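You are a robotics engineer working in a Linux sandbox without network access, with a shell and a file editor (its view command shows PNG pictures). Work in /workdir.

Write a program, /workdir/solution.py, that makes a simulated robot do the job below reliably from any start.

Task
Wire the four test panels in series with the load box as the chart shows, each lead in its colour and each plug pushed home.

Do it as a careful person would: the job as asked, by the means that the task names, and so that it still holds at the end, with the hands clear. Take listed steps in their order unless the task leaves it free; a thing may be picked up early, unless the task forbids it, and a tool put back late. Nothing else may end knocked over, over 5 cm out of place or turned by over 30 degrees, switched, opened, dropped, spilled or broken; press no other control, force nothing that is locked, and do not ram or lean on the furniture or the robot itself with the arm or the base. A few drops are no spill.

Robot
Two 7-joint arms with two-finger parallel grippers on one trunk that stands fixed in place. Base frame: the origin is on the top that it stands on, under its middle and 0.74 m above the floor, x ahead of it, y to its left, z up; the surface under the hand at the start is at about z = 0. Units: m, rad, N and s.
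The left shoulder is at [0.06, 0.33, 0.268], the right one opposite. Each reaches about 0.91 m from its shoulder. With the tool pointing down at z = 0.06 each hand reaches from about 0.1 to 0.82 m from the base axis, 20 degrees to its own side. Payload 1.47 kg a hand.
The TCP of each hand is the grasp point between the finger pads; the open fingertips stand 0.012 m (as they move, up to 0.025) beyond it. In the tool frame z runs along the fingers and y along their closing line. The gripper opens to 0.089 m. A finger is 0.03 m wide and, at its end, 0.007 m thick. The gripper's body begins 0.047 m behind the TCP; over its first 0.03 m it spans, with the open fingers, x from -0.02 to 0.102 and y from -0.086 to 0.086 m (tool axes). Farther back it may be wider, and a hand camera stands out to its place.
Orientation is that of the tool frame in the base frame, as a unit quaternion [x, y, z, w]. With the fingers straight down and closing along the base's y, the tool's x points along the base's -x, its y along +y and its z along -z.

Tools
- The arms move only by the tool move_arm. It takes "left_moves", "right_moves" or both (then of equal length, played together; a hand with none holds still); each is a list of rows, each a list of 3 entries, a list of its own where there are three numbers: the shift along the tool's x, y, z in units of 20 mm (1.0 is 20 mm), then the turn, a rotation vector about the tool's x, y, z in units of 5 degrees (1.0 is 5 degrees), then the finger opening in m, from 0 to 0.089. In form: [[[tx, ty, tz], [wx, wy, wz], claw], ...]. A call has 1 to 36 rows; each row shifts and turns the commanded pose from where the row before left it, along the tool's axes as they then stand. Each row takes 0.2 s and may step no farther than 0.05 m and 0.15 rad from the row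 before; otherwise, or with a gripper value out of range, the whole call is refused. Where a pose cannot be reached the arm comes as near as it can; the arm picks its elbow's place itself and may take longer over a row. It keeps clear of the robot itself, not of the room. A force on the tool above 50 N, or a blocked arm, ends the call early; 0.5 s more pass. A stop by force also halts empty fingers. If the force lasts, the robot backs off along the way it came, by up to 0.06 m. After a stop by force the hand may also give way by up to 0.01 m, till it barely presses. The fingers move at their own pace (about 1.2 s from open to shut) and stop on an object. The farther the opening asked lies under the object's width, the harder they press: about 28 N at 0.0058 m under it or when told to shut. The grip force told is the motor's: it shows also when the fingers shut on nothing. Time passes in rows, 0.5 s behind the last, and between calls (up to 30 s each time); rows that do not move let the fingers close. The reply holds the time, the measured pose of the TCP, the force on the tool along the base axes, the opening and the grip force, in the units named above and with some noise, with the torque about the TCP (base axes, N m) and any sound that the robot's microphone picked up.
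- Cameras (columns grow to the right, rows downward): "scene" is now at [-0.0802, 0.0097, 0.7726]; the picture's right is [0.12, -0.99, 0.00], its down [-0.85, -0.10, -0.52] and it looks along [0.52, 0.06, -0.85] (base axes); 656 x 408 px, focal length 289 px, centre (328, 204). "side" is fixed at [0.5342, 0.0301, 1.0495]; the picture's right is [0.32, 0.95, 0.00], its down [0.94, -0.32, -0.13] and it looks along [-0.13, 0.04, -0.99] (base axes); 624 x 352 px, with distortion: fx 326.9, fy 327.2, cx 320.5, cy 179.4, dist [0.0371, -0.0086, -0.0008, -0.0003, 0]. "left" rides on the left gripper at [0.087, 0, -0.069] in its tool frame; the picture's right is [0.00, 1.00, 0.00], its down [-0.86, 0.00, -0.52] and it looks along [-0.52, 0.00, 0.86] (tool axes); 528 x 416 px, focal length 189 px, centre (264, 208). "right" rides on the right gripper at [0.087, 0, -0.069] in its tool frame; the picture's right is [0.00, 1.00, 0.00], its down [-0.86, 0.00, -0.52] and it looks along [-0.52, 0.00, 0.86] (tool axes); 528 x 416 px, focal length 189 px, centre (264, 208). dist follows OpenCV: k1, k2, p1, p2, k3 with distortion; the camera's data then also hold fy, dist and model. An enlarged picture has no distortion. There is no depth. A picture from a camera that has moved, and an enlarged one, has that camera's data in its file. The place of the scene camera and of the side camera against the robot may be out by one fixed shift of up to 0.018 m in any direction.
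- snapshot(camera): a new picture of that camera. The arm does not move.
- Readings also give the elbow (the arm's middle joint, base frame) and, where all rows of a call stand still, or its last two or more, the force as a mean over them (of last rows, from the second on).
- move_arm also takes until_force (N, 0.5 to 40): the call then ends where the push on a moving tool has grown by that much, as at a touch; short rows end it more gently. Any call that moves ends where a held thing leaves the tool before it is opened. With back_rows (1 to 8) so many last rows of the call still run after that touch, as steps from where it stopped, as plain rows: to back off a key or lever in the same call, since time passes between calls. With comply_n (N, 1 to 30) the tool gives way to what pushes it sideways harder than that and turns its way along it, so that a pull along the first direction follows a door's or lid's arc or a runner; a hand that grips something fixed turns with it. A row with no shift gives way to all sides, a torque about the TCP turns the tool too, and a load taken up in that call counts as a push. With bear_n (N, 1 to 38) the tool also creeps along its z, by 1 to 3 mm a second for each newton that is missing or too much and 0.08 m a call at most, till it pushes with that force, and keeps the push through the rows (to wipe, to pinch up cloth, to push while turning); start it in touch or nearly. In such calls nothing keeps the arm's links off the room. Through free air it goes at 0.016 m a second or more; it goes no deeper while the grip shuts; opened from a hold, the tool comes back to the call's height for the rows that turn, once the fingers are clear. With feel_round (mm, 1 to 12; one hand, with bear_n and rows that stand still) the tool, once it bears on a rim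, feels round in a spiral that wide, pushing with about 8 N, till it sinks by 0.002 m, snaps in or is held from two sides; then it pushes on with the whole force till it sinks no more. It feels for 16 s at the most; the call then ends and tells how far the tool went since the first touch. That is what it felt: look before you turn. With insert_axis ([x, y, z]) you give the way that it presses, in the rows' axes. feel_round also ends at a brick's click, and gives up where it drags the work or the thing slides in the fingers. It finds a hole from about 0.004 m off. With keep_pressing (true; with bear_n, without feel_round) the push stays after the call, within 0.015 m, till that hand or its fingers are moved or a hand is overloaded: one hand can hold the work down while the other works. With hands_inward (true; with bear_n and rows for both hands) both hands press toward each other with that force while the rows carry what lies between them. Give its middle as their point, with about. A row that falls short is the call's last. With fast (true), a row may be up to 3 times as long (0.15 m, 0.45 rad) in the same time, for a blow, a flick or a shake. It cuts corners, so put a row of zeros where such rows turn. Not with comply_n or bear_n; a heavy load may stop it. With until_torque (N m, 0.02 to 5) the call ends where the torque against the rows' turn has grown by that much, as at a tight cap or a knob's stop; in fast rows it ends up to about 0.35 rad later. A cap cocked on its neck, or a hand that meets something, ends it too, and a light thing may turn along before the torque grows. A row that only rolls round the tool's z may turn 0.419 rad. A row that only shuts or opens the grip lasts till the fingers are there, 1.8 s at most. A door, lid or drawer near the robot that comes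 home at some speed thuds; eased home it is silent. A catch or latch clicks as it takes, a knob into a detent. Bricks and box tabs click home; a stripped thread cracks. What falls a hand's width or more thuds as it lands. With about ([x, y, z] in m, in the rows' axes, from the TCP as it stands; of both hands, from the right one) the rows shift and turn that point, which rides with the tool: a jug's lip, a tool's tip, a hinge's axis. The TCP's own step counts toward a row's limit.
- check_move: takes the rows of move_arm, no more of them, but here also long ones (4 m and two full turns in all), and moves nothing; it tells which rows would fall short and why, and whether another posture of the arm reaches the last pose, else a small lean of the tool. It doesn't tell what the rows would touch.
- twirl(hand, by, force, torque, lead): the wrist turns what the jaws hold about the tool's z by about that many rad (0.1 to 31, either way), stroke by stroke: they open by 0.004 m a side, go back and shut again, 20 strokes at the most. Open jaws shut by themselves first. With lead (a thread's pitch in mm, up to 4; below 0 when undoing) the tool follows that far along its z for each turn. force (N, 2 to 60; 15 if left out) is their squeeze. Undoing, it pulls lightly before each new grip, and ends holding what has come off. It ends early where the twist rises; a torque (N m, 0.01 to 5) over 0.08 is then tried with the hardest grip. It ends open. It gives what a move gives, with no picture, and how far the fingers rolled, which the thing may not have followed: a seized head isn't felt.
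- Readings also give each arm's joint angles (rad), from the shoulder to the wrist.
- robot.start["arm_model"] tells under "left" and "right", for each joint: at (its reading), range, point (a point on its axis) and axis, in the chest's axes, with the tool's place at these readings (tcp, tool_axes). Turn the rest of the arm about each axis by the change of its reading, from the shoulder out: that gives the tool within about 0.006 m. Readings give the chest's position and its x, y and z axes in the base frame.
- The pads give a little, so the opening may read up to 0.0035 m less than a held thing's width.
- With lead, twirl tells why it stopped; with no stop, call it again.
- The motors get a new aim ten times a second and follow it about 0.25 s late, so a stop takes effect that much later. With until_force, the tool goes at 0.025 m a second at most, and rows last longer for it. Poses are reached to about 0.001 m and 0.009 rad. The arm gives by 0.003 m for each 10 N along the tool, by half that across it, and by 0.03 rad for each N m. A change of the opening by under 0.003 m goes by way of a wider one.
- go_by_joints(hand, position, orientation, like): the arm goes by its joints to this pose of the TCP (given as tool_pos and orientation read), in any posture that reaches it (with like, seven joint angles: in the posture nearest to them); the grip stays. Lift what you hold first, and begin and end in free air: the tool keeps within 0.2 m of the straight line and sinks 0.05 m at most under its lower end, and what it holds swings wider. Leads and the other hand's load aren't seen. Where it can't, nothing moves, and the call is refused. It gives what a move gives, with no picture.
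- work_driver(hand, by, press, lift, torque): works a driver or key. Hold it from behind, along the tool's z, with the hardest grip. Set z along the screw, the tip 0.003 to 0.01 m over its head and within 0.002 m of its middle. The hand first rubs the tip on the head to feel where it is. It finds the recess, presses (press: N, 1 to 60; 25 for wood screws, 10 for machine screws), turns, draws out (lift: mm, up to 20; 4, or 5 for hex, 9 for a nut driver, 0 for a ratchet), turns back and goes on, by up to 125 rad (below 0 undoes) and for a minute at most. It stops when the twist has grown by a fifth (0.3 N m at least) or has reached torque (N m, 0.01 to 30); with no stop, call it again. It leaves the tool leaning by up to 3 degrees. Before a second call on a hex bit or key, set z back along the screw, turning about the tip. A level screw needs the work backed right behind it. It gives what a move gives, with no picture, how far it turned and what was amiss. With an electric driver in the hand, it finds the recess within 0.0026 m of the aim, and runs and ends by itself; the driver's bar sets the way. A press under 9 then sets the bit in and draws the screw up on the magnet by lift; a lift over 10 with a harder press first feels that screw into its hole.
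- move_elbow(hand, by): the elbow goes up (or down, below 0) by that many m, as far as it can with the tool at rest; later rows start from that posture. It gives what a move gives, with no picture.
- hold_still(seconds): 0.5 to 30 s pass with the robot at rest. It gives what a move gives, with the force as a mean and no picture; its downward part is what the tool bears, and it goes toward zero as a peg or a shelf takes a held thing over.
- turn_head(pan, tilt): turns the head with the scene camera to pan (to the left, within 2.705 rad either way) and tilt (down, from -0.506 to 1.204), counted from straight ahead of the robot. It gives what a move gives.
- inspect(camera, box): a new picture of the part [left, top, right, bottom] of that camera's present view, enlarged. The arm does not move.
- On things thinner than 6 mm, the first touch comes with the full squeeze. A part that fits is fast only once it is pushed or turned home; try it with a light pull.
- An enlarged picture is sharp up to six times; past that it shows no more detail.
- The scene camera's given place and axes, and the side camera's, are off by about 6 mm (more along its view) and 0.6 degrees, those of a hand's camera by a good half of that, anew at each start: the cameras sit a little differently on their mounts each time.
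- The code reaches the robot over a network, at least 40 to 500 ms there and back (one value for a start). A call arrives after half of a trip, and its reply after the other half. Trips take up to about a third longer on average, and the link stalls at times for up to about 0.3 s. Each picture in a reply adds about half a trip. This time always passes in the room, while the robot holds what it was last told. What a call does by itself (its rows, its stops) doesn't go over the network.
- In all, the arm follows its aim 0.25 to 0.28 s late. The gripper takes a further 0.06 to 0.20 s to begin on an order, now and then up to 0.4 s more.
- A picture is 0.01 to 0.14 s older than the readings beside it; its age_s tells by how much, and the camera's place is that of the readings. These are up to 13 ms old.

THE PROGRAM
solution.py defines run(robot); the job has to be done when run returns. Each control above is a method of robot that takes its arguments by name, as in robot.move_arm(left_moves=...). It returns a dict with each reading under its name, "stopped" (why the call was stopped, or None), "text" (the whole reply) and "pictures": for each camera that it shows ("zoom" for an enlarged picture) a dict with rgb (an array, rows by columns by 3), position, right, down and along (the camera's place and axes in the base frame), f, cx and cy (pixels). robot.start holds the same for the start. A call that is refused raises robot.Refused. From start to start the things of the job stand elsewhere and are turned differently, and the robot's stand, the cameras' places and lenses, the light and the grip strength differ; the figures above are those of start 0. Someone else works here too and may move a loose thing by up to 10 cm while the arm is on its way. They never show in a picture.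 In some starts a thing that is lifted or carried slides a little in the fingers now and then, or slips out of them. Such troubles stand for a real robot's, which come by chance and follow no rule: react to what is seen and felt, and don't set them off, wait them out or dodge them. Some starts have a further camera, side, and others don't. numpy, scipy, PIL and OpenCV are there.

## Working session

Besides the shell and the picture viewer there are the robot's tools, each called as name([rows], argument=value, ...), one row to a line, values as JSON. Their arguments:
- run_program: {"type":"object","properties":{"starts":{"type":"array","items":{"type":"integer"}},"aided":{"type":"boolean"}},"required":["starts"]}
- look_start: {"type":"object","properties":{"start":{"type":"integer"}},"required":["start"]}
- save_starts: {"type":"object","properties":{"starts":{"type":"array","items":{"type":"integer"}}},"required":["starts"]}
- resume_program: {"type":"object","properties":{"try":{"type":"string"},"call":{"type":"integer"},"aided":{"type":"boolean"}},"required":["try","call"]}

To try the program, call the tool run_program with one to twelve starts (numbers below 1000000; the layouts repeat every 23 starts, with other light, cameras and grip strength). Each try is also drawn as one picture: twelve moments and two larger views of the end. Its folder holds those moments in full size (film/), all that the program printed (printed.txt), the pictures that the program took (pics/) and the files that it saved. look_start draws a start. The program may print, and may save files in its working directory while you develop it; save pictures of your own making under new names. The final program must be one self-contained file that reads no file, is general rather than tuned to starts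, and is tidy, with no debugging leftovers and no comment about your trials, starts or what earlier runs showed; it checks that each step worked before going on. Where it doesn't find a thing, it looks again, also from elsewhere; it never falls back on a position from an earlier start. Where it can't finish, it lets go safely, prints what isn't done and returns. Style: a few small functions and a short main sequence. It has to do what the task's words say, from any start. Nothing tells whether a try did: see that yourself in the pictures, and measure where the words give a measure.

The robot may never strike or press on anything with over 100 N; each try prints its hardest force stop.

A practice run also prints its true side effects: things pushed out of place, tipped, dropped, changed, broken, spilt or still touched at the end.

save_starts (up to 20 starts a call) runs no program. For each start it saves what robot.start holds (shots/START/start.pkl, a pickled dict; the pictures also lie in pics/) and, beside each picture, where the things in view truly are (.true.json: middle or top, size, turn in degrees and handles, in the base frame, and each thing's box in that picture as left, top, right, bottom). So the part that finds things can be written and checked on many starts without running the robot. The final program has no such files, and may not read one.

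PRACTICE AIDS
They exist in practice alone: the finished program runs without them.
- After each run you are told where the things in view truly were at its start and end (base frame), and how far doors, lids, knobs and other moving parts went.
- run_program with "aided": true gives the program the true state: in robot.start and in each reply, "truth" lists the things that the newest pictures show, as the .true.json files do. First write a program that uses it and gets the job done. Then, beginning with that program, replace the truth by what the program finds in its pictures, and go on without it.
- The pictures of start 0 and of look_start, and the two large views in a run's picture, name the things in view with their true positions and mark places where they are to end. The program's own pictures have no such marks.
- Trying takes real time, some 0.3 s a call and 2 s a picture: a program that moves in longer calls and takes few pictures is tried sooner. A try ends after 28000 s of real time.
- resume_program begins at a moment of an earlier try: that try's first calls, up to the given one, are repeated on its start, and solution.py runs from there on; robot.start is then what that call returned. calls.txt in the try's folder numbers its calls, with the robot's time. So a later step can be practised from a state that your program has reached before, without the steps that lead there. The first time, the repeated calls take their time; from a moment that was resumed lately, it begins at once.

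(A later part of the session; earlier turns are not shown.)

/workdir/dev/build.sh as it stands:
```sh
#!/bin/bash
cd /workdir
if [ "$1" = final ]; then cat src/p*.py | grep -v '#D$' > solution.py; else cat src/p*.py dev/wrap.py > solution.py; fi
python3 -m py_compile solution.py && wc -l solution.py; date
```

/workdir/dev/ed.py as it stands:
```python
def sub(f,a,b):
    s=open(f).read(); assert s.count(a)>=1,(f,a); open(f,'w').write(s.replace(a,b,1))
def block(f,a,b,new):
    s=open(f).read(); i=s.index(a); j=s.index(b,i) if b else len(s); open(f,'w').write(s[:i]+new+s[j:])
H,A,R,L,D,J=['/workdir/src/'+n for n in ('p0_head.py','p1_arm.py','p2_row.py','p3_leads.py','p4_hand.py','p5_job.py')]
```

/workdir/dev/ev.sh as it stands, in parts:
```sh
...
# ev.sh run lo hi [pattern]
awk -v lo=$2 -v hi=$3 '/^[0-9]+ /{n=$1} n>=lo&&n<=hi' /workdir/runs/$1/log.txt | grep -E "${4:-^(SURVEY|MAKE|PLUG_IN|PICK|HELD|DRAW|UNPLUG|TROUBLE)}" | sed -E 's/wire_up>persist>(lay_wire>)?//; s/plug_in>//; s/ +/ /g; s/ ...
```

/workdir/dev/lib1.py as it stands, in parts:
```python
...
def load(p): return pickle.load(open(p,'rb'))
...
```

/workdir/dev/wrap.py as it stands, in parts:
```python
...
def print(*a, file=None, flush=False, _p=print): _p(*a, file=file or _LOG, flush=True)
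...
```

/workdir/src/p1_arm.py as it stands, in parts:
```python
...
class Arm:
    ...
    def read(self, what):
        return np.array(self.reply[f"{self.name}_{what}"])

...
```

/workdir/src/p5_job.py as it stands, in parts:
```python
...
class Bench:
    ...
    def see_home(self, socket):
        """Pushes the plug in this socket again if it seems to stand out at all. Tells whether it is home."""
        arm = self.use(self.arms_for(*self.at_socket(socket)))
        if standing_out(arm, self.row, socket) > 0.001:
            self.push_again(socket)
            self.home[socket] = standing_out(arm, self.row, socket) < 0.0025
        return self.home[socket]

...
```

run_program(starts=[170,171,172,174,175,177,178,180,182,183,184,186])

```text
start 170: the program ran to its end; ended at 820 s after 371 calls; force stops 0; side effects: none; picture: runs/024_start170/film.png
truly, at the start (base frame, m): red lead middle [0.201, 0.22, 0.003]; red plug middle [0.316, 0.28, 0.007], turned -90.0 degrees; red plug middle [0.317, 0.16, 0.007], turned -90.0 degrees; blue lead middle [0.28, 0.036, 0.005]; blue plug middle [0.38, 0.118, 0.007], turned -82.0 degrees; blue plug middle [0.406, -0.003, 0.007], turned -77.0 degrees; blue lead middle [0.268, 0.057, 0.003]; blue plug middle [0.397, 0.052, 0.007], turned -118.0 degrees; blue plug middle [0.339, -0.054, 0.007], turned -124.0 degrees; blue lead middle [0.271, -0.17, 0.003]; blue plug middle [0.381, -0.1, 0.007], turned -84.0 degrees; blue plug middle [0.392, -0.219, 0.007], turned -84.0 degrees; black lead middle [0.341, -0.36, 0.003]; black plug middle [0.472, -0.353, 0.007], turned -114.0 degrees; black plug middle [0.423, -0.463, 0.007], turned -114.0 degrees
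truly, at the end (base frame, m): red lead middle [0.359, 0.162, 0.02]; red plug middle [0.456, 0.297, 0.034], turned -90.0 degrees; red plug middle [0.456, 0.027, 0.034], turned -90.0 degrees; blue lead middle [0.347, 0.176, 0.015]; blue plug middle [0.455, 0.239, 0.034], turned -89.0 degrees; blue plug middle [0.455, 0.162, 0.034], turned -90.0 degrees; blue lead middle [0.359, 0.021, 0.016]; blue plug middle [0.456, 0.104, 0.034], turned -90.0 degrees; blue plug middle [0.456, -0.108, 0.034], turned -90.0 degrees; blue lead middle [0.341, -0.201, 0.015]; blue plug middle [0.456, -0.166, 0.034], turned -90.0 degrees; blue plug middle [0.456, -0.243, 0.034], turned -90.0 degrees; black lead middle [0.359, -0.165, 0.021]; black plug middle [0.456, -0.031, 0.034], turned -90.0 degrees; black plug middle [0.456, -0.301, 0.034], turned -90.0 degrees
Trying again: a lead got caught or slipped out while it was carried.
Trying again: a lead got caught or slipped out while it was carried.
All five leads are in and every plug is home.

start 171: the program ran to its end; ended at 866 s after 399 calls; force stops 0; side effects: none; picture: runs/024_start171/film.png
truly, at the start (base frame, m): red lead middle [0.217, 0.466, 0.003]; red plug middle [0.338, 0.516, 0.007], turned -95.0 degrees; red plug middle [0.327, 0.396, 0.007], turned -95.0 degrees; blue lead middle [0.133, 0.186, 0.003]; blue plug middle [0.248, 0.248, 0.007], turned -89.0 degrees; blue plug middle [0.251, 0.128, 0.007], turned -89.0 degrees; blue lead middle [0.245, 0.125, 0.005]; blue plug middle [0.375, 0.157, 0.007], turned -110.0 degrees; blue plug middle [0.334, 0.044, 0.007], turned -110.0 degrees; blue lead middle [0.177, -0.041, 0.003]; blue plug middle [0.247, 0.07, 0.007], turned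 -60.0 degrees; blue plug middle [0.308, -0.034, 0.007], turned -60.0 degrees; black lead middle [0.241, -0.207, 0.003]; black plug middle [0.331, -0.113, 0.007], turned -71.0 degrees; black plug middle [0.37, -0.226, 0.007], turned -71.0 degrees
truly, at the end (base frame, m): red lead middle [0.309, 0.262, 0.019]; red plug middle [0.406, 0.397, 0.034], turned -90.0 degrees; red plug middle [0.406, 0.127, 0.034], turned -90.0 degrees; blue lead middle [0.301, 0.272, 0.012]; blue plug middle [0.406, 0.339, 0.034], turned -90.0 degrees; blue plug middle [0.406, 0.262, 0.034], turned -90.0 degrees; blue lead middle [0.315, 0.117, 0.018]; blue plug middle [0.406, 0.204, 0.034], turned -90.0 degrees; blue plug middle [0.406, -0.008, 0.034], turned -90.0 degrees; blue lead middle [0.291, -0.1, 0.015]; blue plug middle [0.406, -0.066, 0.034], turned -90.0 degrees; blue plug middle [0.406, -0.143, 0.034], turned -90.0 degrees; black lead middle [0.309, -0.065, 0.022]; black plug middle [0.406, 0.069, 0.034], turned -90.0 degrees; black plug middle [0.406, -0.201, 0.034], turned -90.0 degrees
Trying again: the fingers did not get hold of one cable.
All five leads are in and every plug is home.

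start 172: the program ran to its end; ended at 861 s after 358 calls; force stops 0; side effects: none; picture: runs/024_start172/film.png
truly, at the start (base frame, m): red lead middle [0.19, 0.045, 0.003]; red plug middle [0.249, 0.162, 0.007], turned -54.0 degrees; red plug middle [0.316, 0.069, 0.007], turned -52.0 degrees; blue lead middle [0.263, 0.0, 0.004]; blue plug middle [0.394, 0.006, 0.007], turned -114.0 degrees; blue plug middle [0.332, -0.121, 0.007], turned -128.0 degrees; blue lead middle [0.274, -0.133, 0.003]; blue plug middle [0.381, -0.057, 0.007], turned -83.0 degrees; blue plug middle [0.396, -0.177, 0.007], turned -82.0 degrees; blue lead middle [0.244, -0.297, 0.003]; blue plug middle [0.347, -0.217, 0.007], turned -80.0 degrees; blue plug middle [0.369, -0.335, 0.007], turned -80.0 degrees; black lead middle [0.301, -0.508, 0.003]; black plug middle [0.396, -0.419, 0.007], turned -74.0 degrees; black plug middle [0.429, -0.534, 0.007], turned -74.0 degrees
truly, at the end (base frame, m): red lead middle [0.36, 0.061, 0.019]; red plug middle [0.456, 0.197, 0.034], turned -90.0 degrees; red plug middle [0.456, -0.073, 0.034], turned -90.0 degrees; blue lead middle [0.341, 0.1, 0.016]; blue plug middle [0.456, 0.139, 0.034], turned -90.0 degrees; blue plug middle [0.456, 0.062, 0.034], turned -90.0 degrees; blue lead middle [0.349, -0.102, 0.015]; blue plug middle [0.456, 0.004, 0.034], turned -90.0 degrees; blue plug middle [0.456, -0.208, 0.034], turned -90.0 degrees; blue lead middle [0.341, -0.301, 0.015]; blue plug middle [0.456, -0.266, 0.034], turned -90.0 degrees; blue plug middle [0.456, -0.343, 0.034], turned -90.0 degrees; black lead middle [0.359, -0.265, 0.021]; black plug middle [0.456, -0.131, 0.034], turned -90.0 degrees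; black plug middle [0.456, -0.401, 0.034], turned -90.0 degrees
All five leads are in and every plug is home.

start 174: the program ran to its end; ended at 736 s after 351 calls; force stops 0; side effects: none; picture: runs/024_start174/film.png
truly, at the start (base frame, m): red lead middle [0.261, 0.297, 0.003]; red plug middle [0.392, 0.289, 0.007], turned -121.0 degrees; red plug middle [0.329, 0.186, 0.007], turned -122.0 degrees; blue lead middle [0.298, 0.151, 0.003]; blue plug middle [0.403, 0.228, 0.007], turned -81.0 degrees; blue plug middle [0.421, 0.109, 0.007], turned -81.0 degrees; blue lead middle [0.242, -0.005, 0.004]; blue plug middle [0.361, 0.048, 0.007], turned -93.0 degrees; blue plug middle [0.354, -0.072, 0.007], turned -93.0 degrees; blue lead middle [0.296, -0.083, 0.003]; blue plug middle [0.405, -0.011, 0.007], turned -84.0 degrees; blue plug middle [0.418, -0.13, 0.007], turned -84.0 degrees; black lead middle [0.291, -0.331, 0.003]; black plug middle [0.406, -0.269, 0.007], turned -89.0 degrees; black plug middle [0.409, -0.389, 0.007], turned -89.0 degrees
truly, at the end (base frame, m): red lead middle [0.359, 0.162, 0.021]; red plug middle [0.456, 0.297, 0.034], turned -90.0 degrees; red plug middle [0.456, 0.027, 0.034], turned -91.0 degrees; blue lead middle [0.341, 0.196, 0.015]; blue plug middle [0.456, 0.239, 0.034], turned -90.0 degrees; blue plug middle [0.456, 0.162, 0.034], turned -90.0 degrees; blue lead middle [0.349, -0.003, 0.016]; blue plug middle [0.456, 0.104, 0.034], turned -90.0 degrees; blue plug middle [0.456, -0.108, 0.034], turned -90.0 degrees; blue lead middle [0.381, -0.153, 0.026]; blue plug middle [0.455, -0.166, 0.034], turned -90.0 degrees; blue plug middle [0.456, -0.243, 0.034], turned -90.0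 degrees; black lead middle [0.36, -0.165, 0.019]; black plug middle [0.456, -0.031, 0.034], turned -90.0 degrees; black plug middle [0.456, -0.301, 0.034], turned -90.0 degrees
All five leads are in and every plug is home.

start 175: the program ran to its end; ended at 775 s after 351 calls; force stops 0; side effects: none; picture: runs/024_start175/film.png
truly, at the start (base frame, m): red lead middle [0.248, 0.315, 0.003]; red plug middle [0.377, 0.294, 0.007], turned -126.0 degrees; red plug middle [0.305, 0.198, 0.007], turned -127.0 degrees; blue lead middle [0.295, 0.163, 0.003]; blue plug middle [0.384, 0.229, 0.007], turned -73.0 degrees; blue plug middle [0.419, 0.114, 0.007], turned -73.0 degrees; blue lead middle [0.277, -0.125, 0.004]; blue plug middle [0.377, -0.042, 0.007], turned -77.0 degrees; blue plug middle [0.403, -0.159, 0.007], turned -77.0 degrees; blue lead middle [0.298, -0.177, 0.003]; blue plug middle [0.415, -0.119, 0.007], turned -91.0 degrees; blue plug middle [0.414, -0.239, 0.007], turned -91.0 degrees; black lead middle [0.267, -0.371, 0.003]; black plug middle [0.361, -0.281, 0.007], turned -73.0 degrees; black plug middle [0.396, -0.396, 0.007], turned -73.0 degrees
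truly, at the end (base frame, m): red lead middle [0.359, 0.161, 0.02]; red plug middle [0.456, 0.297, 0.034], turned -90.0 degrees; red plug middle [0.456, 0.027, 0.034], turned -90.0 degrees; blue lead middle [0.352, 0.224, 0.016]; blue plug middle [0.456, 0.239, 0.034], turned -90.0 degrees; blue plug middle [0.456, 0.162, 0.034], turned -90.0 degrees; blue lead middle [0.349, -0.003, 0.016]; blue plug middle [0.456, 0.104, 0.034], turned -90.0 degrees; blue plug middle [0.456, -0.108, 0.034], turned -90.0 degrees; blue lead middle [0.383, -0.155, 0.027]; blue plug middle [0.455, -0.166, 0.034], turned -90.0 degrees; blue plug middle [0.456, -0.243, 0.034], turned -90.0 degrees; black lead middle [0.36, -0.164, 0.018]; black plug middle [0.456, -0.031, 0.034], turned -90.0 degrees; black plug middle [0.456, -0.301, 0.034], turned -90.0 degrees
All five leads are in and every plug is home.

start 177: the program ran to its end; ended at 746 s after 318 calls; force stops 0; side effects: none; picture: runs/024_start177/film.png
truly, at the start (base frame, m): red lead middle [0.303, 0.415, 0.003]; red plug middle [0.432, 0.434, 0.007], turned -109.0 degrees; red plug middle [0.393, 0.321, 0.007], turned -109.0 degrees; blue lead middle [0.289, 0.165, 0.003]; blue plug middle [0.42, 0.161, 0.007], turned -119.0 degrees; blue plug middle [0.361, 0.056, 0.007], turned -119.0 degrees; blue lead middle [0.253, 0.033, 0.004]; blue plug middle [0.361, 0.108, 0.007], turned -82.0 degrees; blue plug middle [0.375, -0.013, 0.007], turned -83.0 degrees; blue lead middle [0.219, -0.12, 0.003]; blue plug middle [0.332, -0.054, 0.007], turned -87.0 degrees; blue plug middle [0.338, -0.174, 0.007], turned -87.0 degrees; black lead middle [0.311, -0.318, 0.003]; black plug middle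 [0.419, -0.244, 0.007], turned -83.0 degrees; black plug middle [0.434, -0.363, 0.007], turned -83.0 degrees
truly, at the end (base frame, m): red lead middle [0.359, 0.212, 0.022]; red plug middle [0.456, 0.347, 0.034], turned -90.0 degrees; red plug middle [0.456, 0.077, 0.034], turned -90.0 degrees; blue lead middle [0.349, 0.22, 0.016]; blue plug middle [0.456, 0.289, 0.034], turned -90.0 degrees; blue plug middle [0.456, 0.212, 0.034], turned -90.0 degrees; blue lead middle [0.354, 0.067, 0.017]; blue plug middle [0.456, 0.154, 0.034], turned -90.0 degrees; blue plug middle [0.456, -0.058, 0.034], turned -90.0 degrees; blue lead middle [0.341, -0.151, 0.015]; blue plug middle [0.456, -0.116, 0.034], turned -90.0 degrees; blue plug middle [0.456, -0.193, 0.034], turned -90.0 degrees; black lead middle [0.359, -0.115, 0.021]; black plug middle [0.456, 0.019, 0.034], turned -90.0 degrees; black plug middle [0.456, -0.251, 0.034], turned -90.0 degrees
All five leads are in and every plug is home.

start 178: the program ran to its end; ended at 758 s after 356 calls; force stops 0; side effects: none; picture: runs/024_start178/film.png
truly, at the start (base frame, m): red lead middle [0.238, 0.077, 0.003]; red plug middle [0.327, 0.166, 0.007], turned -80.0 degrees; red plug middle [0.37, 0.052, 0.007], turned -71.0 degrees; blue lead middle [0.19, 0.043, 0.004]; blue plug middle [0.289, 0.112, 0.007], turned -86.0 degrees; blue plug middle [0.32, 0.009, 0.007], turned -81.0 degrees; blue lead middle [0.193, -0.108, 0.003]; blue plug middle [0.311, -0.052, 0.007], turned -92.0 degrees; blue plug middle [0.307, -0.171, 0.007], turned -92.0 degrees; blue lead middle [0.141, -0.188, 0.004]; blue plug middle [0.247, -0.108, 0.007], turned -80.0 degrees; blue plug middle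 [0.265, -0.228, 0.007], turned -80.0 degrees; black lead middle [0.192, -0.451, 0.003]; black plug middle [0.294, -0.37, 0.007], turned -79.0 degrees; black plug middle [0.317, -0.487, 0.007], turned -79.0 degrees
truly, at the end (base frame, m): red lead middle [0.31, 0.06, 0.019]; red plug middle [0.406, 0.197, 0.034], turned -90.0 degrees; red plug middle [0.406, -0.073, 0.034], turned -90.0 degrees; blue lead middle [0.291, 0.1, 0.016]; blue plug middle [0.406, 0.139, 0.034], turned -90.0 degrees; blue plug middle [0.406, 0.062, 0.034], turned -90.0 degrees; blue lead middle [0.299, -0.102, 0.015]; blue plug middle [0.406, 0.004, 0.034], turned -90.0 degrees; blue plug middle [0.406, -0.208, 0.034], turned -90.0 degrees; blue lead middle [0.291, -0.3, 0.015]; blue plug middle [0.406, -0.266, 0.034], turned -90.0 degrees; blue plug middle [0.406, -0.343, 0.034], turned -90.0 degrees; black lead middle [0.309, -0.265, 0.021]; black plug middle [0.406, -0.131, 0.034], turned -90.0 degrees; black plug middle [0.406, -0.401, 0.034], turned -90.0 degrees
All five leads are in and every plug is home.

start 180: the program ran to its end; ended at 764 s after 341 calls; force stops 0; side effects: none; picture: runs/024_start180/film.png
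truly, at the start (base frame, m): red lead middle [0.279, 0.483, 0.003]; red plug middle [0.406, 0.515, 0.007], turned -103.0 degrees; red plug middle [0.378, 0.398, 0.007], turned -103.0 degrees; blue lead middle [0.194, 0.144, 0.004]; blue plug middle [0.282, 0.239, 0.007], turned -69.0 degrees; blue plug middle [0.325, 0.128, 0.007], turned -74.0 degrees; blue lead middle [0.267, 0.13, 0.003]; blue plug middle [0.385, 0.188, 0.007], turned -91.0 degrees; blue plug middle [0.381, 0.068, 0.007], turned -89.0 degrees; blue lead middle [0.214, -0.01, 0.003]; blue plug middle [0.343, 0.009, 0.007], turned -109.0 degrees; blue plug middle [0.304, -0.105, 0.007], turned -109.0 degrees; black lead middle [0.266, -0.176, 0.003]; black plug middle [0.383, -0.114, 0.007], turned -90.0 degrees; black plug middle [0.382, -0.234, 0.007], turned -90.0 degrees
truly, at the end (base frame, m): red lead middle [0.359, 0.261, 0.021]; red plug middle [0.456, 0.397, 0.034], turned -90.0 degrees; red plug middle [0.456, 0.127, 0.034], turned -90.0 degrees; blue lead middle [0.341, 0.296, 0.015]; blue plug middle [0.456, 0.339, 0.034], turned -90.0 degrees; blue plug middle [0.456, 0.262, 0.034], turned -90.0 degrees; blue lead middle [0.349, 0.099, 0.016]; blue plug middle [0.456, 0.204, 0.034], turned -90.0 degrees; blue plug middle [0.456, -0.008, 0.034], turned -90.0 degrees; blue lead middle [0.341, -0.1, 0.015]; blue plug middle [0.456, -0.066, 0.034], turned -90.0 degrees; blue plug middle [0.456, -0.143, 0.034], turned -90.0 degrees; black lead middle [0.359, -0.067, 0.021]; black plug middle [0.456, 0.069, 0.034], turned -90.0 degrees; black plug middle [0.456, -0.201, 0.034], turned -90.0 degrees
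All five leads are in and every plug is home.

start 182: the program ran to its end; ended at 743 s after 309 calls; force stops 0; side effects: none; picture: runs/024_start182/film.png
truly, at the start (base frame, m): red lead middle [0.27, 0.223, 0.003]; red plug middle [0.336, 0.336, 0.007], turned -58.0 degrees; red plug middle [0.4, 0.234, 0.007], turned -58.0 degrees; blue lead middle [0.247, 0.038, 0.004]; blue plug middle [0.368, 0.071, 0.007], turned -103.0 degrees; blue plug middle [0.349, -0.056, 0.007], turned -110.0 degrees; blue lead middle [0.272, -0.087, 0.003]; blue plug middle [0.36, 0.012, 0.007], turned -76.0 degrees; blue plug middle [0.404, -0.123, 0.007], turned -72.0 degrees; blue lead middle [0.267, -0.262, 0.003]; blue plug middle [0.355, -0.166, 0.007], turned -70.0 degrees; blue plug middle [0.397, -0.278, 0.007], turned -70.0 degrees; black lead middle [0.282, -0.393, 0.003]; black plug middle [0.404, -0.345, 0.007], turned -96.0 degrees; black plug middle [0.392, -0.464, 0.007], turned -96.0 degrees
truly, at the end (base frame, m): red lead middle [0.359, 0.111, 0.021]; red plug middle [0.456, 0.247, 0.034], turned -90.0 degrees; red plug middle [0.456, -0.023, 0.034], turned -90.0 degrees; blue lead middle [0.341, 0.148, 0.015]; blue plug middle [0.456, 0.189, 0.034], turned -90.0 degrees; blue plug middle [0.456, 0.112, 0.034], turned -90.0 degrees; blue lead middle [0.349, -0.051, 0.015]; blue plug middle [0.456, 0.054, 0.034], turned -90.0 degrees; blue plug middle [0.456, -0.158, 0.034], turned -90.0 degrees; blue lead middle [0.341, -0.252, 0.015]; blue plug middle [0.456, -0.216, 0.034], turned -90.0 degrees; blue plug middle [0.456, -0.293, 0.034], turned -90.0 degrees; black lead middle [0.359, -0.215, 0.021]; black plug middle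 [0.456, -0.081, 0.034], turned -90.0 degrees; black plug middle [0.456, -0.351, 0.034], turned -90.0 degrees
All five leads are in and every plug is home.

start 183: the program ran to its end; ended at 737 s after 345 calls; force stops 0; side effects: none; picture: runs/024_start183/film.png
truly, at the start (base frame, m): red lead middle [0.28, 0.279, 0.003]; red plug middle [0.337, 0.396, 0.007], turned -53.0 degrees; red plug middle [0.409, 0.3, 0.007], turned -53.0 degrees; blue lead middle [0.214, 0.064, 0.003]; blue plug middle [0.326, 0.141, 0.007], turned -83.0 degrees; blue plug middle [0.33, 0.017, 0.007], turned -77.0 degrees; blue lead middle [0.239, -0.02, 0.004]; blue plug middle [0.357, 0.063, 0.007], turned -75.0 degrees; blue plug middle [0.342, -0.042, 0.007], turned -64.0 degrees; blue lead middle [0.27, -0.133, 0.004]; blue plug middle [0.386, -0.109, 0.007], turned -113.0 degrees; blue plug middle [0.374, -0.226, 0.007], turned -110.0 degrees; black lead middle [0.273, -0.364, 0.003]; black plug middle [0.382, -0.291, 0.007], turned -83.0 degrees; black plug middle [0.396, -0.41, 0.007], turned -83.0 degrees
truly, at the end (base frame, m): red lead middle [0.359, 0.161, 0.022]; red plug middle [0.456, 0.297, 0.034], turned -90.0 degrees; red plug middle [0.456, 0.027, 0.034], turned -91.0 degrees; blue lead middle [0.349, 0.18, 0.02]; blue plug middle [0.456, 0.239, 0.034], turned -90.0 degrees; blue plug middle [0.455, 0.162, 0.034], turned -90.0 degrees; blue lead middle [0.349, -0.001, 0.016]; blue plug middle [0.456, 0.104, 0.034], turned -90.0 degrees; blue plug middle [0.456, -0.108, 0.034], turned -90.0 degrees; blue lead middle [0.343, -0.198, 0.014]; blue plug middle [0.456, -0.166, 0.034], turned -90.0 degrees; blue plug middle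 [0.456, -0.243, 0.034], turned -90.0 degrees; black lead middle [0.36, -0.165, 0.021]; black plug middle [0.456, -0.031, 0.034], turned -90.0 degrees; black plug middle [0.456, -0.301, 0.034], turned -90.0 degrees
Trying again: a lead got caught or slipped out while it was carried.
All five leads are in and every plug is home.

start 184: the program ran to its end; ended at 739 s after 345 calls; force stops 0; side effects: none; picture: runs/024_start184/film.png
truly, at the start (base frame, m): red lead middle [0.327, 0.492, 0.003]; red plug middle [0.457, 0.488, 0.007], turned -119.0 degrees; red plug middle [0.399, 0.383, 0.007], turned -119.0 degrees; blue lead middle [0.246, 0.163, 0.003]; blue plug middle [0.377, 0.165, 0.007], turned -116.0 degrees; blue plug middle [0.324, 0.058, 0.007], turned -116.0 degrees; blue lead middle [0.292, 0.078, 0.004]; blue plug middle [0.416, 0.111, 0.007], turned -101.0 degrees; blue plug middle [0.394, -0.006, 0.007], turned -103.0 degrees; blue lead middle [0.236, -0.16, 0.003]; blue plug middle [0.346, -0.08, 0.007], turned -78.0 degrees; blue plug middle [0.357, -0.2, 0.007], turned -84.0 degrees; black lead middle [0.253, -0.163, 0.005]; black plug middle [0.379, -0.155, 0.007], turned -113.0 degrees; black plug middle [0.34, -0.263, 0.007], turned -115.0 degrees
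truly, at the end (base frame, m): red lead middle [0.359, 0.213, 0.019]; red plug middle [0.456, 0.347, 0.034], turned -90.0 degrees; red plug middle [0.456, 0.077, 0.034], turned -90.0 degrees; blue lead middle [0.354, 0.235, 0.02]; blue plug middle [0.456, 0.289, 0.034], turned -90.0 degrees; blue plug middle [0.456, 0.212, 0.034], turned -89.0 degrees; blue lead middle [0.355, 0.068, 0.016]; blue plug middle [0.456, 0.154, 0.034], turned -90.0 degrees; blue plug middle [0.456, -0.058, 0.034], turned -90.0 degrees; blue lead middle [0.341, -0.15, 0.015]; blue plug middle [0.456, -0.116, 0.034], turned -90.0 degrees; blue plug middle [0.456, -0.193, 0.034], turned -90.0 degrees; black lead middle [0.359, -0.116, 0.021]; black plug middle [0.456, 0.019, 0.034], turned -90.0 degrees; black plug middle [0.456, -0.251, 0.034], turned -90.0 degrees
All five leads are in and every plug is home.

start 186: the program ran to its end; ended at 673 s after 316 calls; force stops 0; side effects: none; picture: runs/024_start186/film.png
truly, at the start (base frame, m): red lead middle [0.221, 0.425, 0.003]; red plug middle [0.35, 0.445, 0.007], turned -108.0 degrees; red plug middle [0.312, 0.332, 0.007], turned -108.0 degrees; blue lead middle [0.159, 0.163, 0.003]; blue plug middle [0.279, 0.216, 0.007], turned -93.0 degrees; blue plug middle [0.272, 0.096, 0.007], turned -93.0 degrees; blue lead middle [0.177, 0.024, 0.003]; blue plug middle [0.306, 0.049, 0.007], turned -106.0 degrees; blue plug middle [0.27, -0.066, 0.007], turned -101.0 degrees; blue lead middle [0.153, -0.079, 0.004]; blue plug middle [0.255, 0.0, 0.007], turned -81.0 degrees; blue plug middle [0.279, -0.119, 0.007], turned -79.0 degrees; black lead middle [0.24, -0.436, 0.003]; black plug middle [0.321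, -0.333, 0.007], turned -65.0 degrees; black plug middle [0.37, -0.442, 0.007], turned -65.0 degrees
truly, at the end (base frame, m): red lead middle [0.259, 0.162, 0.021]; red plug middle [0.356, 0.297, 0.034], turned -90.0 degrees; red plug middle [0.356, 0.027, 0.034], turned -90.0 degrees; blue lead middle [0.241, 0.199, 0.015]; blue plug middle [0.356, 0.239, 0.034], turned -90.0 degrees; blue plug middle [0.356, 0.162, 0.034], turned -90.0 degrees; blue lead middle [0.249, -0.001, 0.015]; blue plug middle [0.356, 0.104, 0.034], turned -90.0 degrees; blue plug middle [0.356, -0.108, 0.034], turned -90.0 degrees; blue lead middle [0.241, -0.202, 0.015]; blue plug middle [0.356, -0.166, 0.034], turned -90.0 degrees; blue plug middle [0.356, -0.243, 0.034], turned -90.0 degrees; black lead middle [0.259, -0.166, 0.021]; black plug middle [0.356, -0.031, 0.034], turned -90.0 degrees; black plug middle [0.356, -0.301, 0.034], turned -90.0 degrees
All five leads are in and every plug is home.
```

```bash
cd /workdir && for d in runs/024_*; do echo "== $d"; cat $d/printed.txt; done; head -5 runs/024_start170/calls.txt | cut -c1-200; grep -ciE 'leant|thud|blocked' runs/021_start140/calls.txt runs/024_*/calls.txt
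```

```text
== runs/024_start170
Trying again: a lead got caught or slipped out while it was carried.
Trying again: a lead got caught or slipped out while it was carried.
All five leads are in and every plug is home.
== runs/024_start171
Trying again: the fingers did not get hold of one cable.
All five leads are in and every plug is home.
== runs/024_start172
All five leads are in and every plug is home.
== runs/024_start174
All five leads are in and every plug is home.
== runs/024_start175
All five leads are in and every plug is home.
== runs/024_start177
All five leads are in and every plug is home.
== runs/024_start178
All five leads are in and every plug is home.
== runs/024_start180
All five leads are in and every plug is home.
== runs/024_start182
All five leads are in and every plug is home.
== runs/024_start183
Trying again: a lead got caught or slipped out while it was carried.
All five leads are in and every plug is home.
== runs/024_start184
All five leads are in and every plug is home.
== runs/024_start186
All five leads are in and every plug is home.
1 1.6 s move_arm
2 3.4 s move_arm
3 7.2 s go_by_joints
4 10.7 s go_by_joints
5 12.0 s turn_head
runs/021_start140/calls.txt:0
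runs/024_start170/calls.txt:0
runs/024_start171/calls.txt:0
runs/024_start172/calls.txt:0
runs/024_start174/calls.txt:0
runs/024_start175/calls.txt:0
runs/024_start177/calls.txt:0
runs/024_start178/calls.txt:0
runs/024_start180/calls.txt:0
runs/024_start182/calls.txt:0
runs/024_start183/calls.txt:0
runs/024_start184/calls.txt:0
runs/024_start186/calls.txt:0
```

View /workdir/runs/024_start175/film.png

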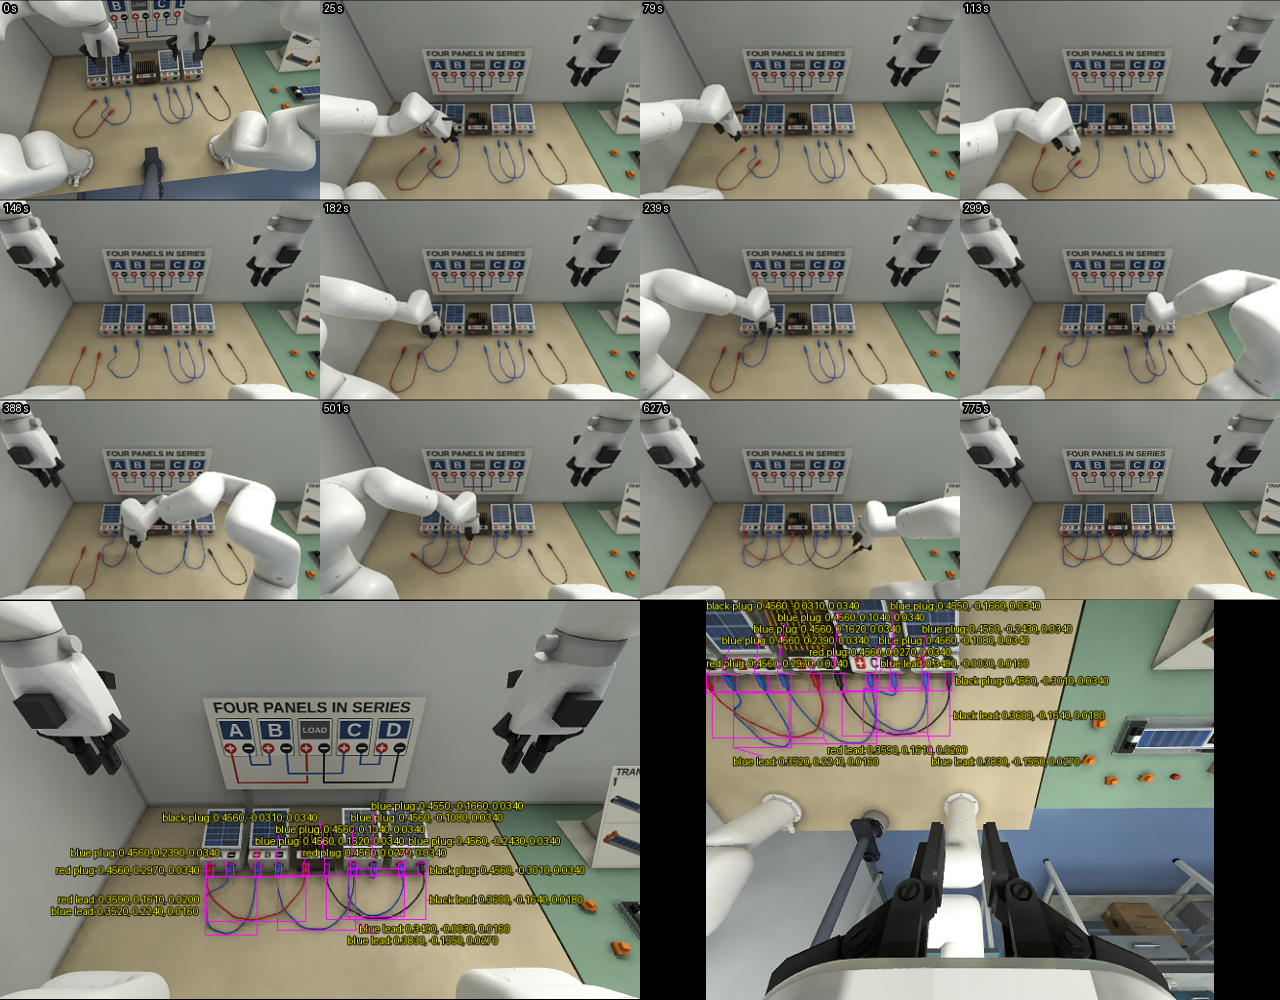

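```bash
cd /workdir && cp solution.py tmp/final_024.py && cat > tmp/q5.py <<'E'
import glob,pickle,collections,numpy as np,os
C=collections.Counter()
for d in sorted(glob.glob('/workdir/runs/0[12]*_*')):
    f=sorted(glob.glob(d+'/c*.pkl'))
    if not f: continue
    P=pickle.load(open(f[-3],'rb')) if len(f)>3 else {}
    for t in P.get('truth') or []:
        if 'plug' in t['name'] and abs(t['centre'][2]-.034)<.002: C[round((t['centre'][0]*1000+20)%50-26,2)]+=1
print(sorted(C.items()))
E
python3 tmp/q5.py; grep -h -B3 -A3 'snap' runs/023_start162/log.txt | cut -c1-330 | sed -E 's/wire_up>persist>(lay_wire>)?//' | head -24; tail -3 runs/024_start170/calls.txt
```

```text
[(-2.0, 1), (-1.0, 6), (0.0, 267)]
3 wire_up>clear_hands>park>swing L t=6.9 [0.3401, 0.3301, 0.4999] yaw -0.1 F [-0.1, -0.4, 0.2] w 0.0247 ey 0.3322  
4 wire_up>clear_hands>park>swing R t=10.4 [0.3401, -0.3301, 0.4994] yaw -0.1 F [0.5, 0.2, 0.2] w 0.025 ey -0.3309  
5 wire_up>find_row R t=11.7 [0.3401, -0.33, 0.4994] yaw 0.0 F [0.2, 0.0, 0.3] w 0.025 ey -0.3309  
6 wire_up>find_row>spot_row snapshot {'camera': 'scene'}
7 wire_up>find_row>spot_row inspect {'camera': 'scene', 'box': [138, 141, 517, 377]}
row 0.9693411 [0.464 0.06  0.034]
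8 wire_up>find_row>picture_row>swing_camera>swing L t=15.2 [0.3039, 0.2526, 0.2105] yaw 90.0 F [0.1, -0.5, -0.2] w 0.0247 ey 0.3838  
9 wire_up>find_row>picture_row>look snapshot {'camera': 'left'}
10 wire_up>find_row>picture_row>swing_camera>swing L t=16.7 [0.3644, 0.1435, 0.1506] yaw 89.9 F [-0.5, 0.3, -0.2] w 0.0247 ey 0.346  
11 wire_up>find_row>picture_row>look snapshot {'camera': 'left'}
12 wire_up>find_row>picture_row>swing_camera>swing L t=18.3 [0.3221, 0.0596, 0.1538] yaw -0.3 F [0.8, 0.0, 0.2] w 0.0247 ey 0.3409  
13 wire_up>find_row>picture_row>look snapshot {'camera': 'left'}
14 wire_up>find_row>picture_row>swing_camera>swing L t=22.8 [0.3537, 0.1308, 0.1469] yaw -90.1 F [-0.3, -0.2, -0.6] w 0.0247 ey 0.3903  
15 wire_up>find_row>picture_row>look snapshot {'camera': 'left'}
16 wire_up>find_row>picture_row>swing_camera>swing L t=24.6 [0.3034, 0.1267, 0.2107] yaw -90.2 F [0.2, -0.2, -0.2] w 0.0247 ey 0.3908  
17 wire_up>find_row>picture_row>look snapshot {'camera': 'left'}
18 wire_up>find_row>picture_row>park>swing L t=26.5 [0.34, 0.3298, 0.5004] yaw 0.0 F [-0.7, 0.2, 0.6] w 0.0247 ey 0.3323  
19 wire_up>find_row>picture_row>swing_camera>swing R t=29.7 [0.3036, -0.1326, 0.2111] yaw -90.1 F [0.5, -0.5, 0.6] w 0.025 ey -0.3876  
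20 wire_up>find_row>picture_row>look snapshot {'camera': 'right'}
21 wire_up>find_row>picture_row>swing_camera>swing R t=31.2 [0.3638, -0.023, 0.1506] yaw -90.1 F [-0.1, 0.3, 0.2] w 0.025 ey -0.2972  
22 wire_up>find_row>picture_row>look snapshot {'camera': 'right'}
23 wire_up>find_row>picture_row>swing_camera>swing R t=33.1 [0.3224, 0.0599, 0.1532] yaw 0.0 F [0.5, -0.2, 0.0] w 0.025 ey -0.2808  
24 wire_up>find_row>picture_row>look snapshot {'camera': 'right'}
25 wire_up>find_row>picture_row>swing_camera>swing R t=37.7 [0.3542, -0.0108, 0.1469] yaw 89.9 F [-0.1, 0.4, 0.5] w 0.025 ey -0.3379  
369 816.6 s inspect
370 818.2 s move_arm
371 820.2 s go_by_joints
```

```bash
cd /workdir && cat > tmp/q5.py <<'E'
import glob,pickle,collections,numpy as np,os,re
off=lambda t: round((t['centre'][0]*1000+20)%50-26)
for d in sorted(glob.glob('/workdir/runs/0[12]*_*')):
    f=sorted(glob.glob(d+'/c*.pkl'))
    if len(f)<4 or not pickle.load(open(f[-3],'rb')).get('truth'): continue
    H=collections.defaultdict(list)
    for g in f:
        for t in pickle.load(open(g,'rb')).get('truth') or []:
            if 'plug' in t['name'] and abs(t['centre'][2]-.034)<.0015 and -8<off(t)<2:
                h=H[round(t['centre'][1],2)]
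                if not h or h[-1][1]!=off(t): h.append((int(g[-8:-4]),off(t)))
    for y,h in H.items():
        if any(o for _,o in h): print(os.path.basename(d),y,h)
E
python3 tmp/q5.py; grep -h 'heard' runs/023_start162/log.txt | cut -c1-420 | sed -E 's/wire_up>persist>(lay_wire>)?//' | head -3
```

```text
010_start11 0.14 [(77, 0), (247, -1), (576, 0), (649, -1)]
010_start11 0.0 [(169, 0), (311, -1)]
010_start11 -0.21 [(195, -5), (205, 0)]
010_start12 0.16 [(78, -4), (87, 0)]
010_start13 -0.17 [(134, 0), (177, -1)]
010_start5 0.3 [(379, 0), (396, -1)]
010_start7 -0.29 [(107, -5), (117, 0)]
010_start7 -0.08 [(486, 0), (618, -1), (766, -2), (947, 0), (1032, -1), (1197, -2), (1261, 0)]
010_start9 0.24 [(79, 0), (380, -1), (640, 0), (725, -1), (819, 0), (859, -1), (1085, -2)]
012_start17 0.14 [(82, -5), (95, 0)]
012_start17 -0.34 [(169, -2), (182, 0)]
012_start17 -0.13 [(309, -1)]
012_start18 -0.03 [(282, -1)]
82 plug_in>insert_plug>push_in>rest><genexpr> L t=180.0 [0.448, 0.2892, 0.0539] yaw -0.2 F [-0.3, 0.4, -0.5] w 0.0127 ey 0.3166 {'bear_n': 15, 'feel_round': 5} ['the left tool went since the first touch: [0.0129, 0.0007, 0.0014]', 'heard: snap', 'stopped in row 8 (left hand): it sank and bears again, or is held from two sides; the comm']
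107 plug_in>insert_plug>push_in>rest><genexpr> L t=229.0 [0.4509, 0.2119, 0.0538] yaw 0.1 F [-18.0, 3.7, 5.2] w 0.0131 ey 0.2925 {'bear_n': 18} ['heard: snap']
131 plug_in>insert_plug>push_in>rest><genexpr> R t=280.9 [0.4498, -0.1156, 0.0567] yaw 0.2 F [-0.9, 0.2, -0.6] w 0.0127 ey -0.2687 {'bear_n': 15, 'feel_round': 5} ['the right tool went since the first touch: [0.0134, 0.0006, 0.002]', 'heard: snap', 'stopped in row 8 (right hand): it sank and bears again, or is held from two sides; the com']
```

```bash
cd /workdir && grep -h '^HOME' runs/02[013]_*/log.txt | sed -E 's/.*out (\S+).*/\1/' | sort -n | uniq -c | awk '{printf "%s:%s ", $2, $1}'; echo; grep -h '^HOME' runs/02[13]_*/log.txt | awk '{s[$3]+=$7; q[$3]+=$7*$7; n[$3]++} END{for(k=0;k<10;k++) printf "%d: %.2f±%.2f  ",k,s[k]/n[k],sqrt(q[k]/n[k]-(s[k]/n[k])^2)}'; echo; ls runs/024_start175/pics | tail -8; ls runs/024_start175/pics | wc -l; cat $(ls runs/024_start175/pics/*.json | tail -1) | head -c 600; grep -c 'push_again>push_in' runs/02[013]_*/log.txt | grep -v ':0'; grep -c 'to a seated plug' runs/0[12]*/log.txt | grep -v ':0'
```

```text
-1.4:2 -1.3:2 -1.2:6 -1.1:6 -1.0:5 -0.9:4 -0.8:10 -0.7:11 -0.6:21 -0.5:21 -0.4:29 -0.3:32 -0.2:32 -0.1:33 -0.0:39 0.1:21 0.2:34 0.3:17 0.4:14 0.5:5 0.6:9 0.7:2 0.8:3 0.9:2 1.0:1 1.1:1 1.2:1 
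0: -0.15±0.41  1: -0.03±0.44  2: 0.02±0.30  3: -0.08±0.31  4: -0.03±0.30  5: -0.57±0.21  6: -0.21±0.27  7: -0.15±0.33  8: -0.20±0.33  9: -0.16±0.29  
387_zoom.json
387_zoom.png
388_zoom.json
388_zoom.png
390_zoom.json
390_zoom.png
392_zoom.json
392_zoom.png
214
{"position": [0.4392, -0.3016, 0.2188], "right": [-0.002, -1.0, 0.0019], "down": [-0.8567, 0.0026, 0.5158], "along": [-0.5158, -0.0005, -0.8567], "f": 797.0, "cx": 283.0, "cy": 714.9, "age_s": 0.12}runs/020_start125/log.txt:8
runs/020_start129/log.txt:9
runs/020_start131/log.txt:7
runs/020_start132/log.txt:6
runs/021_start149/log.txt:1
```

```bash
cd /workdir && python3 - <<'E'
exec(open('/workdir/dev/ed.py').read())
sub(J,'socket) > 0.001:','socket) > 0:')
sub(J,'socket) < 0.0025','socket) < 0.002')
E
dev/build.sh
```

```text
1176 solution.py
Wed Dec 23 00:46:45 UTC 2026
```

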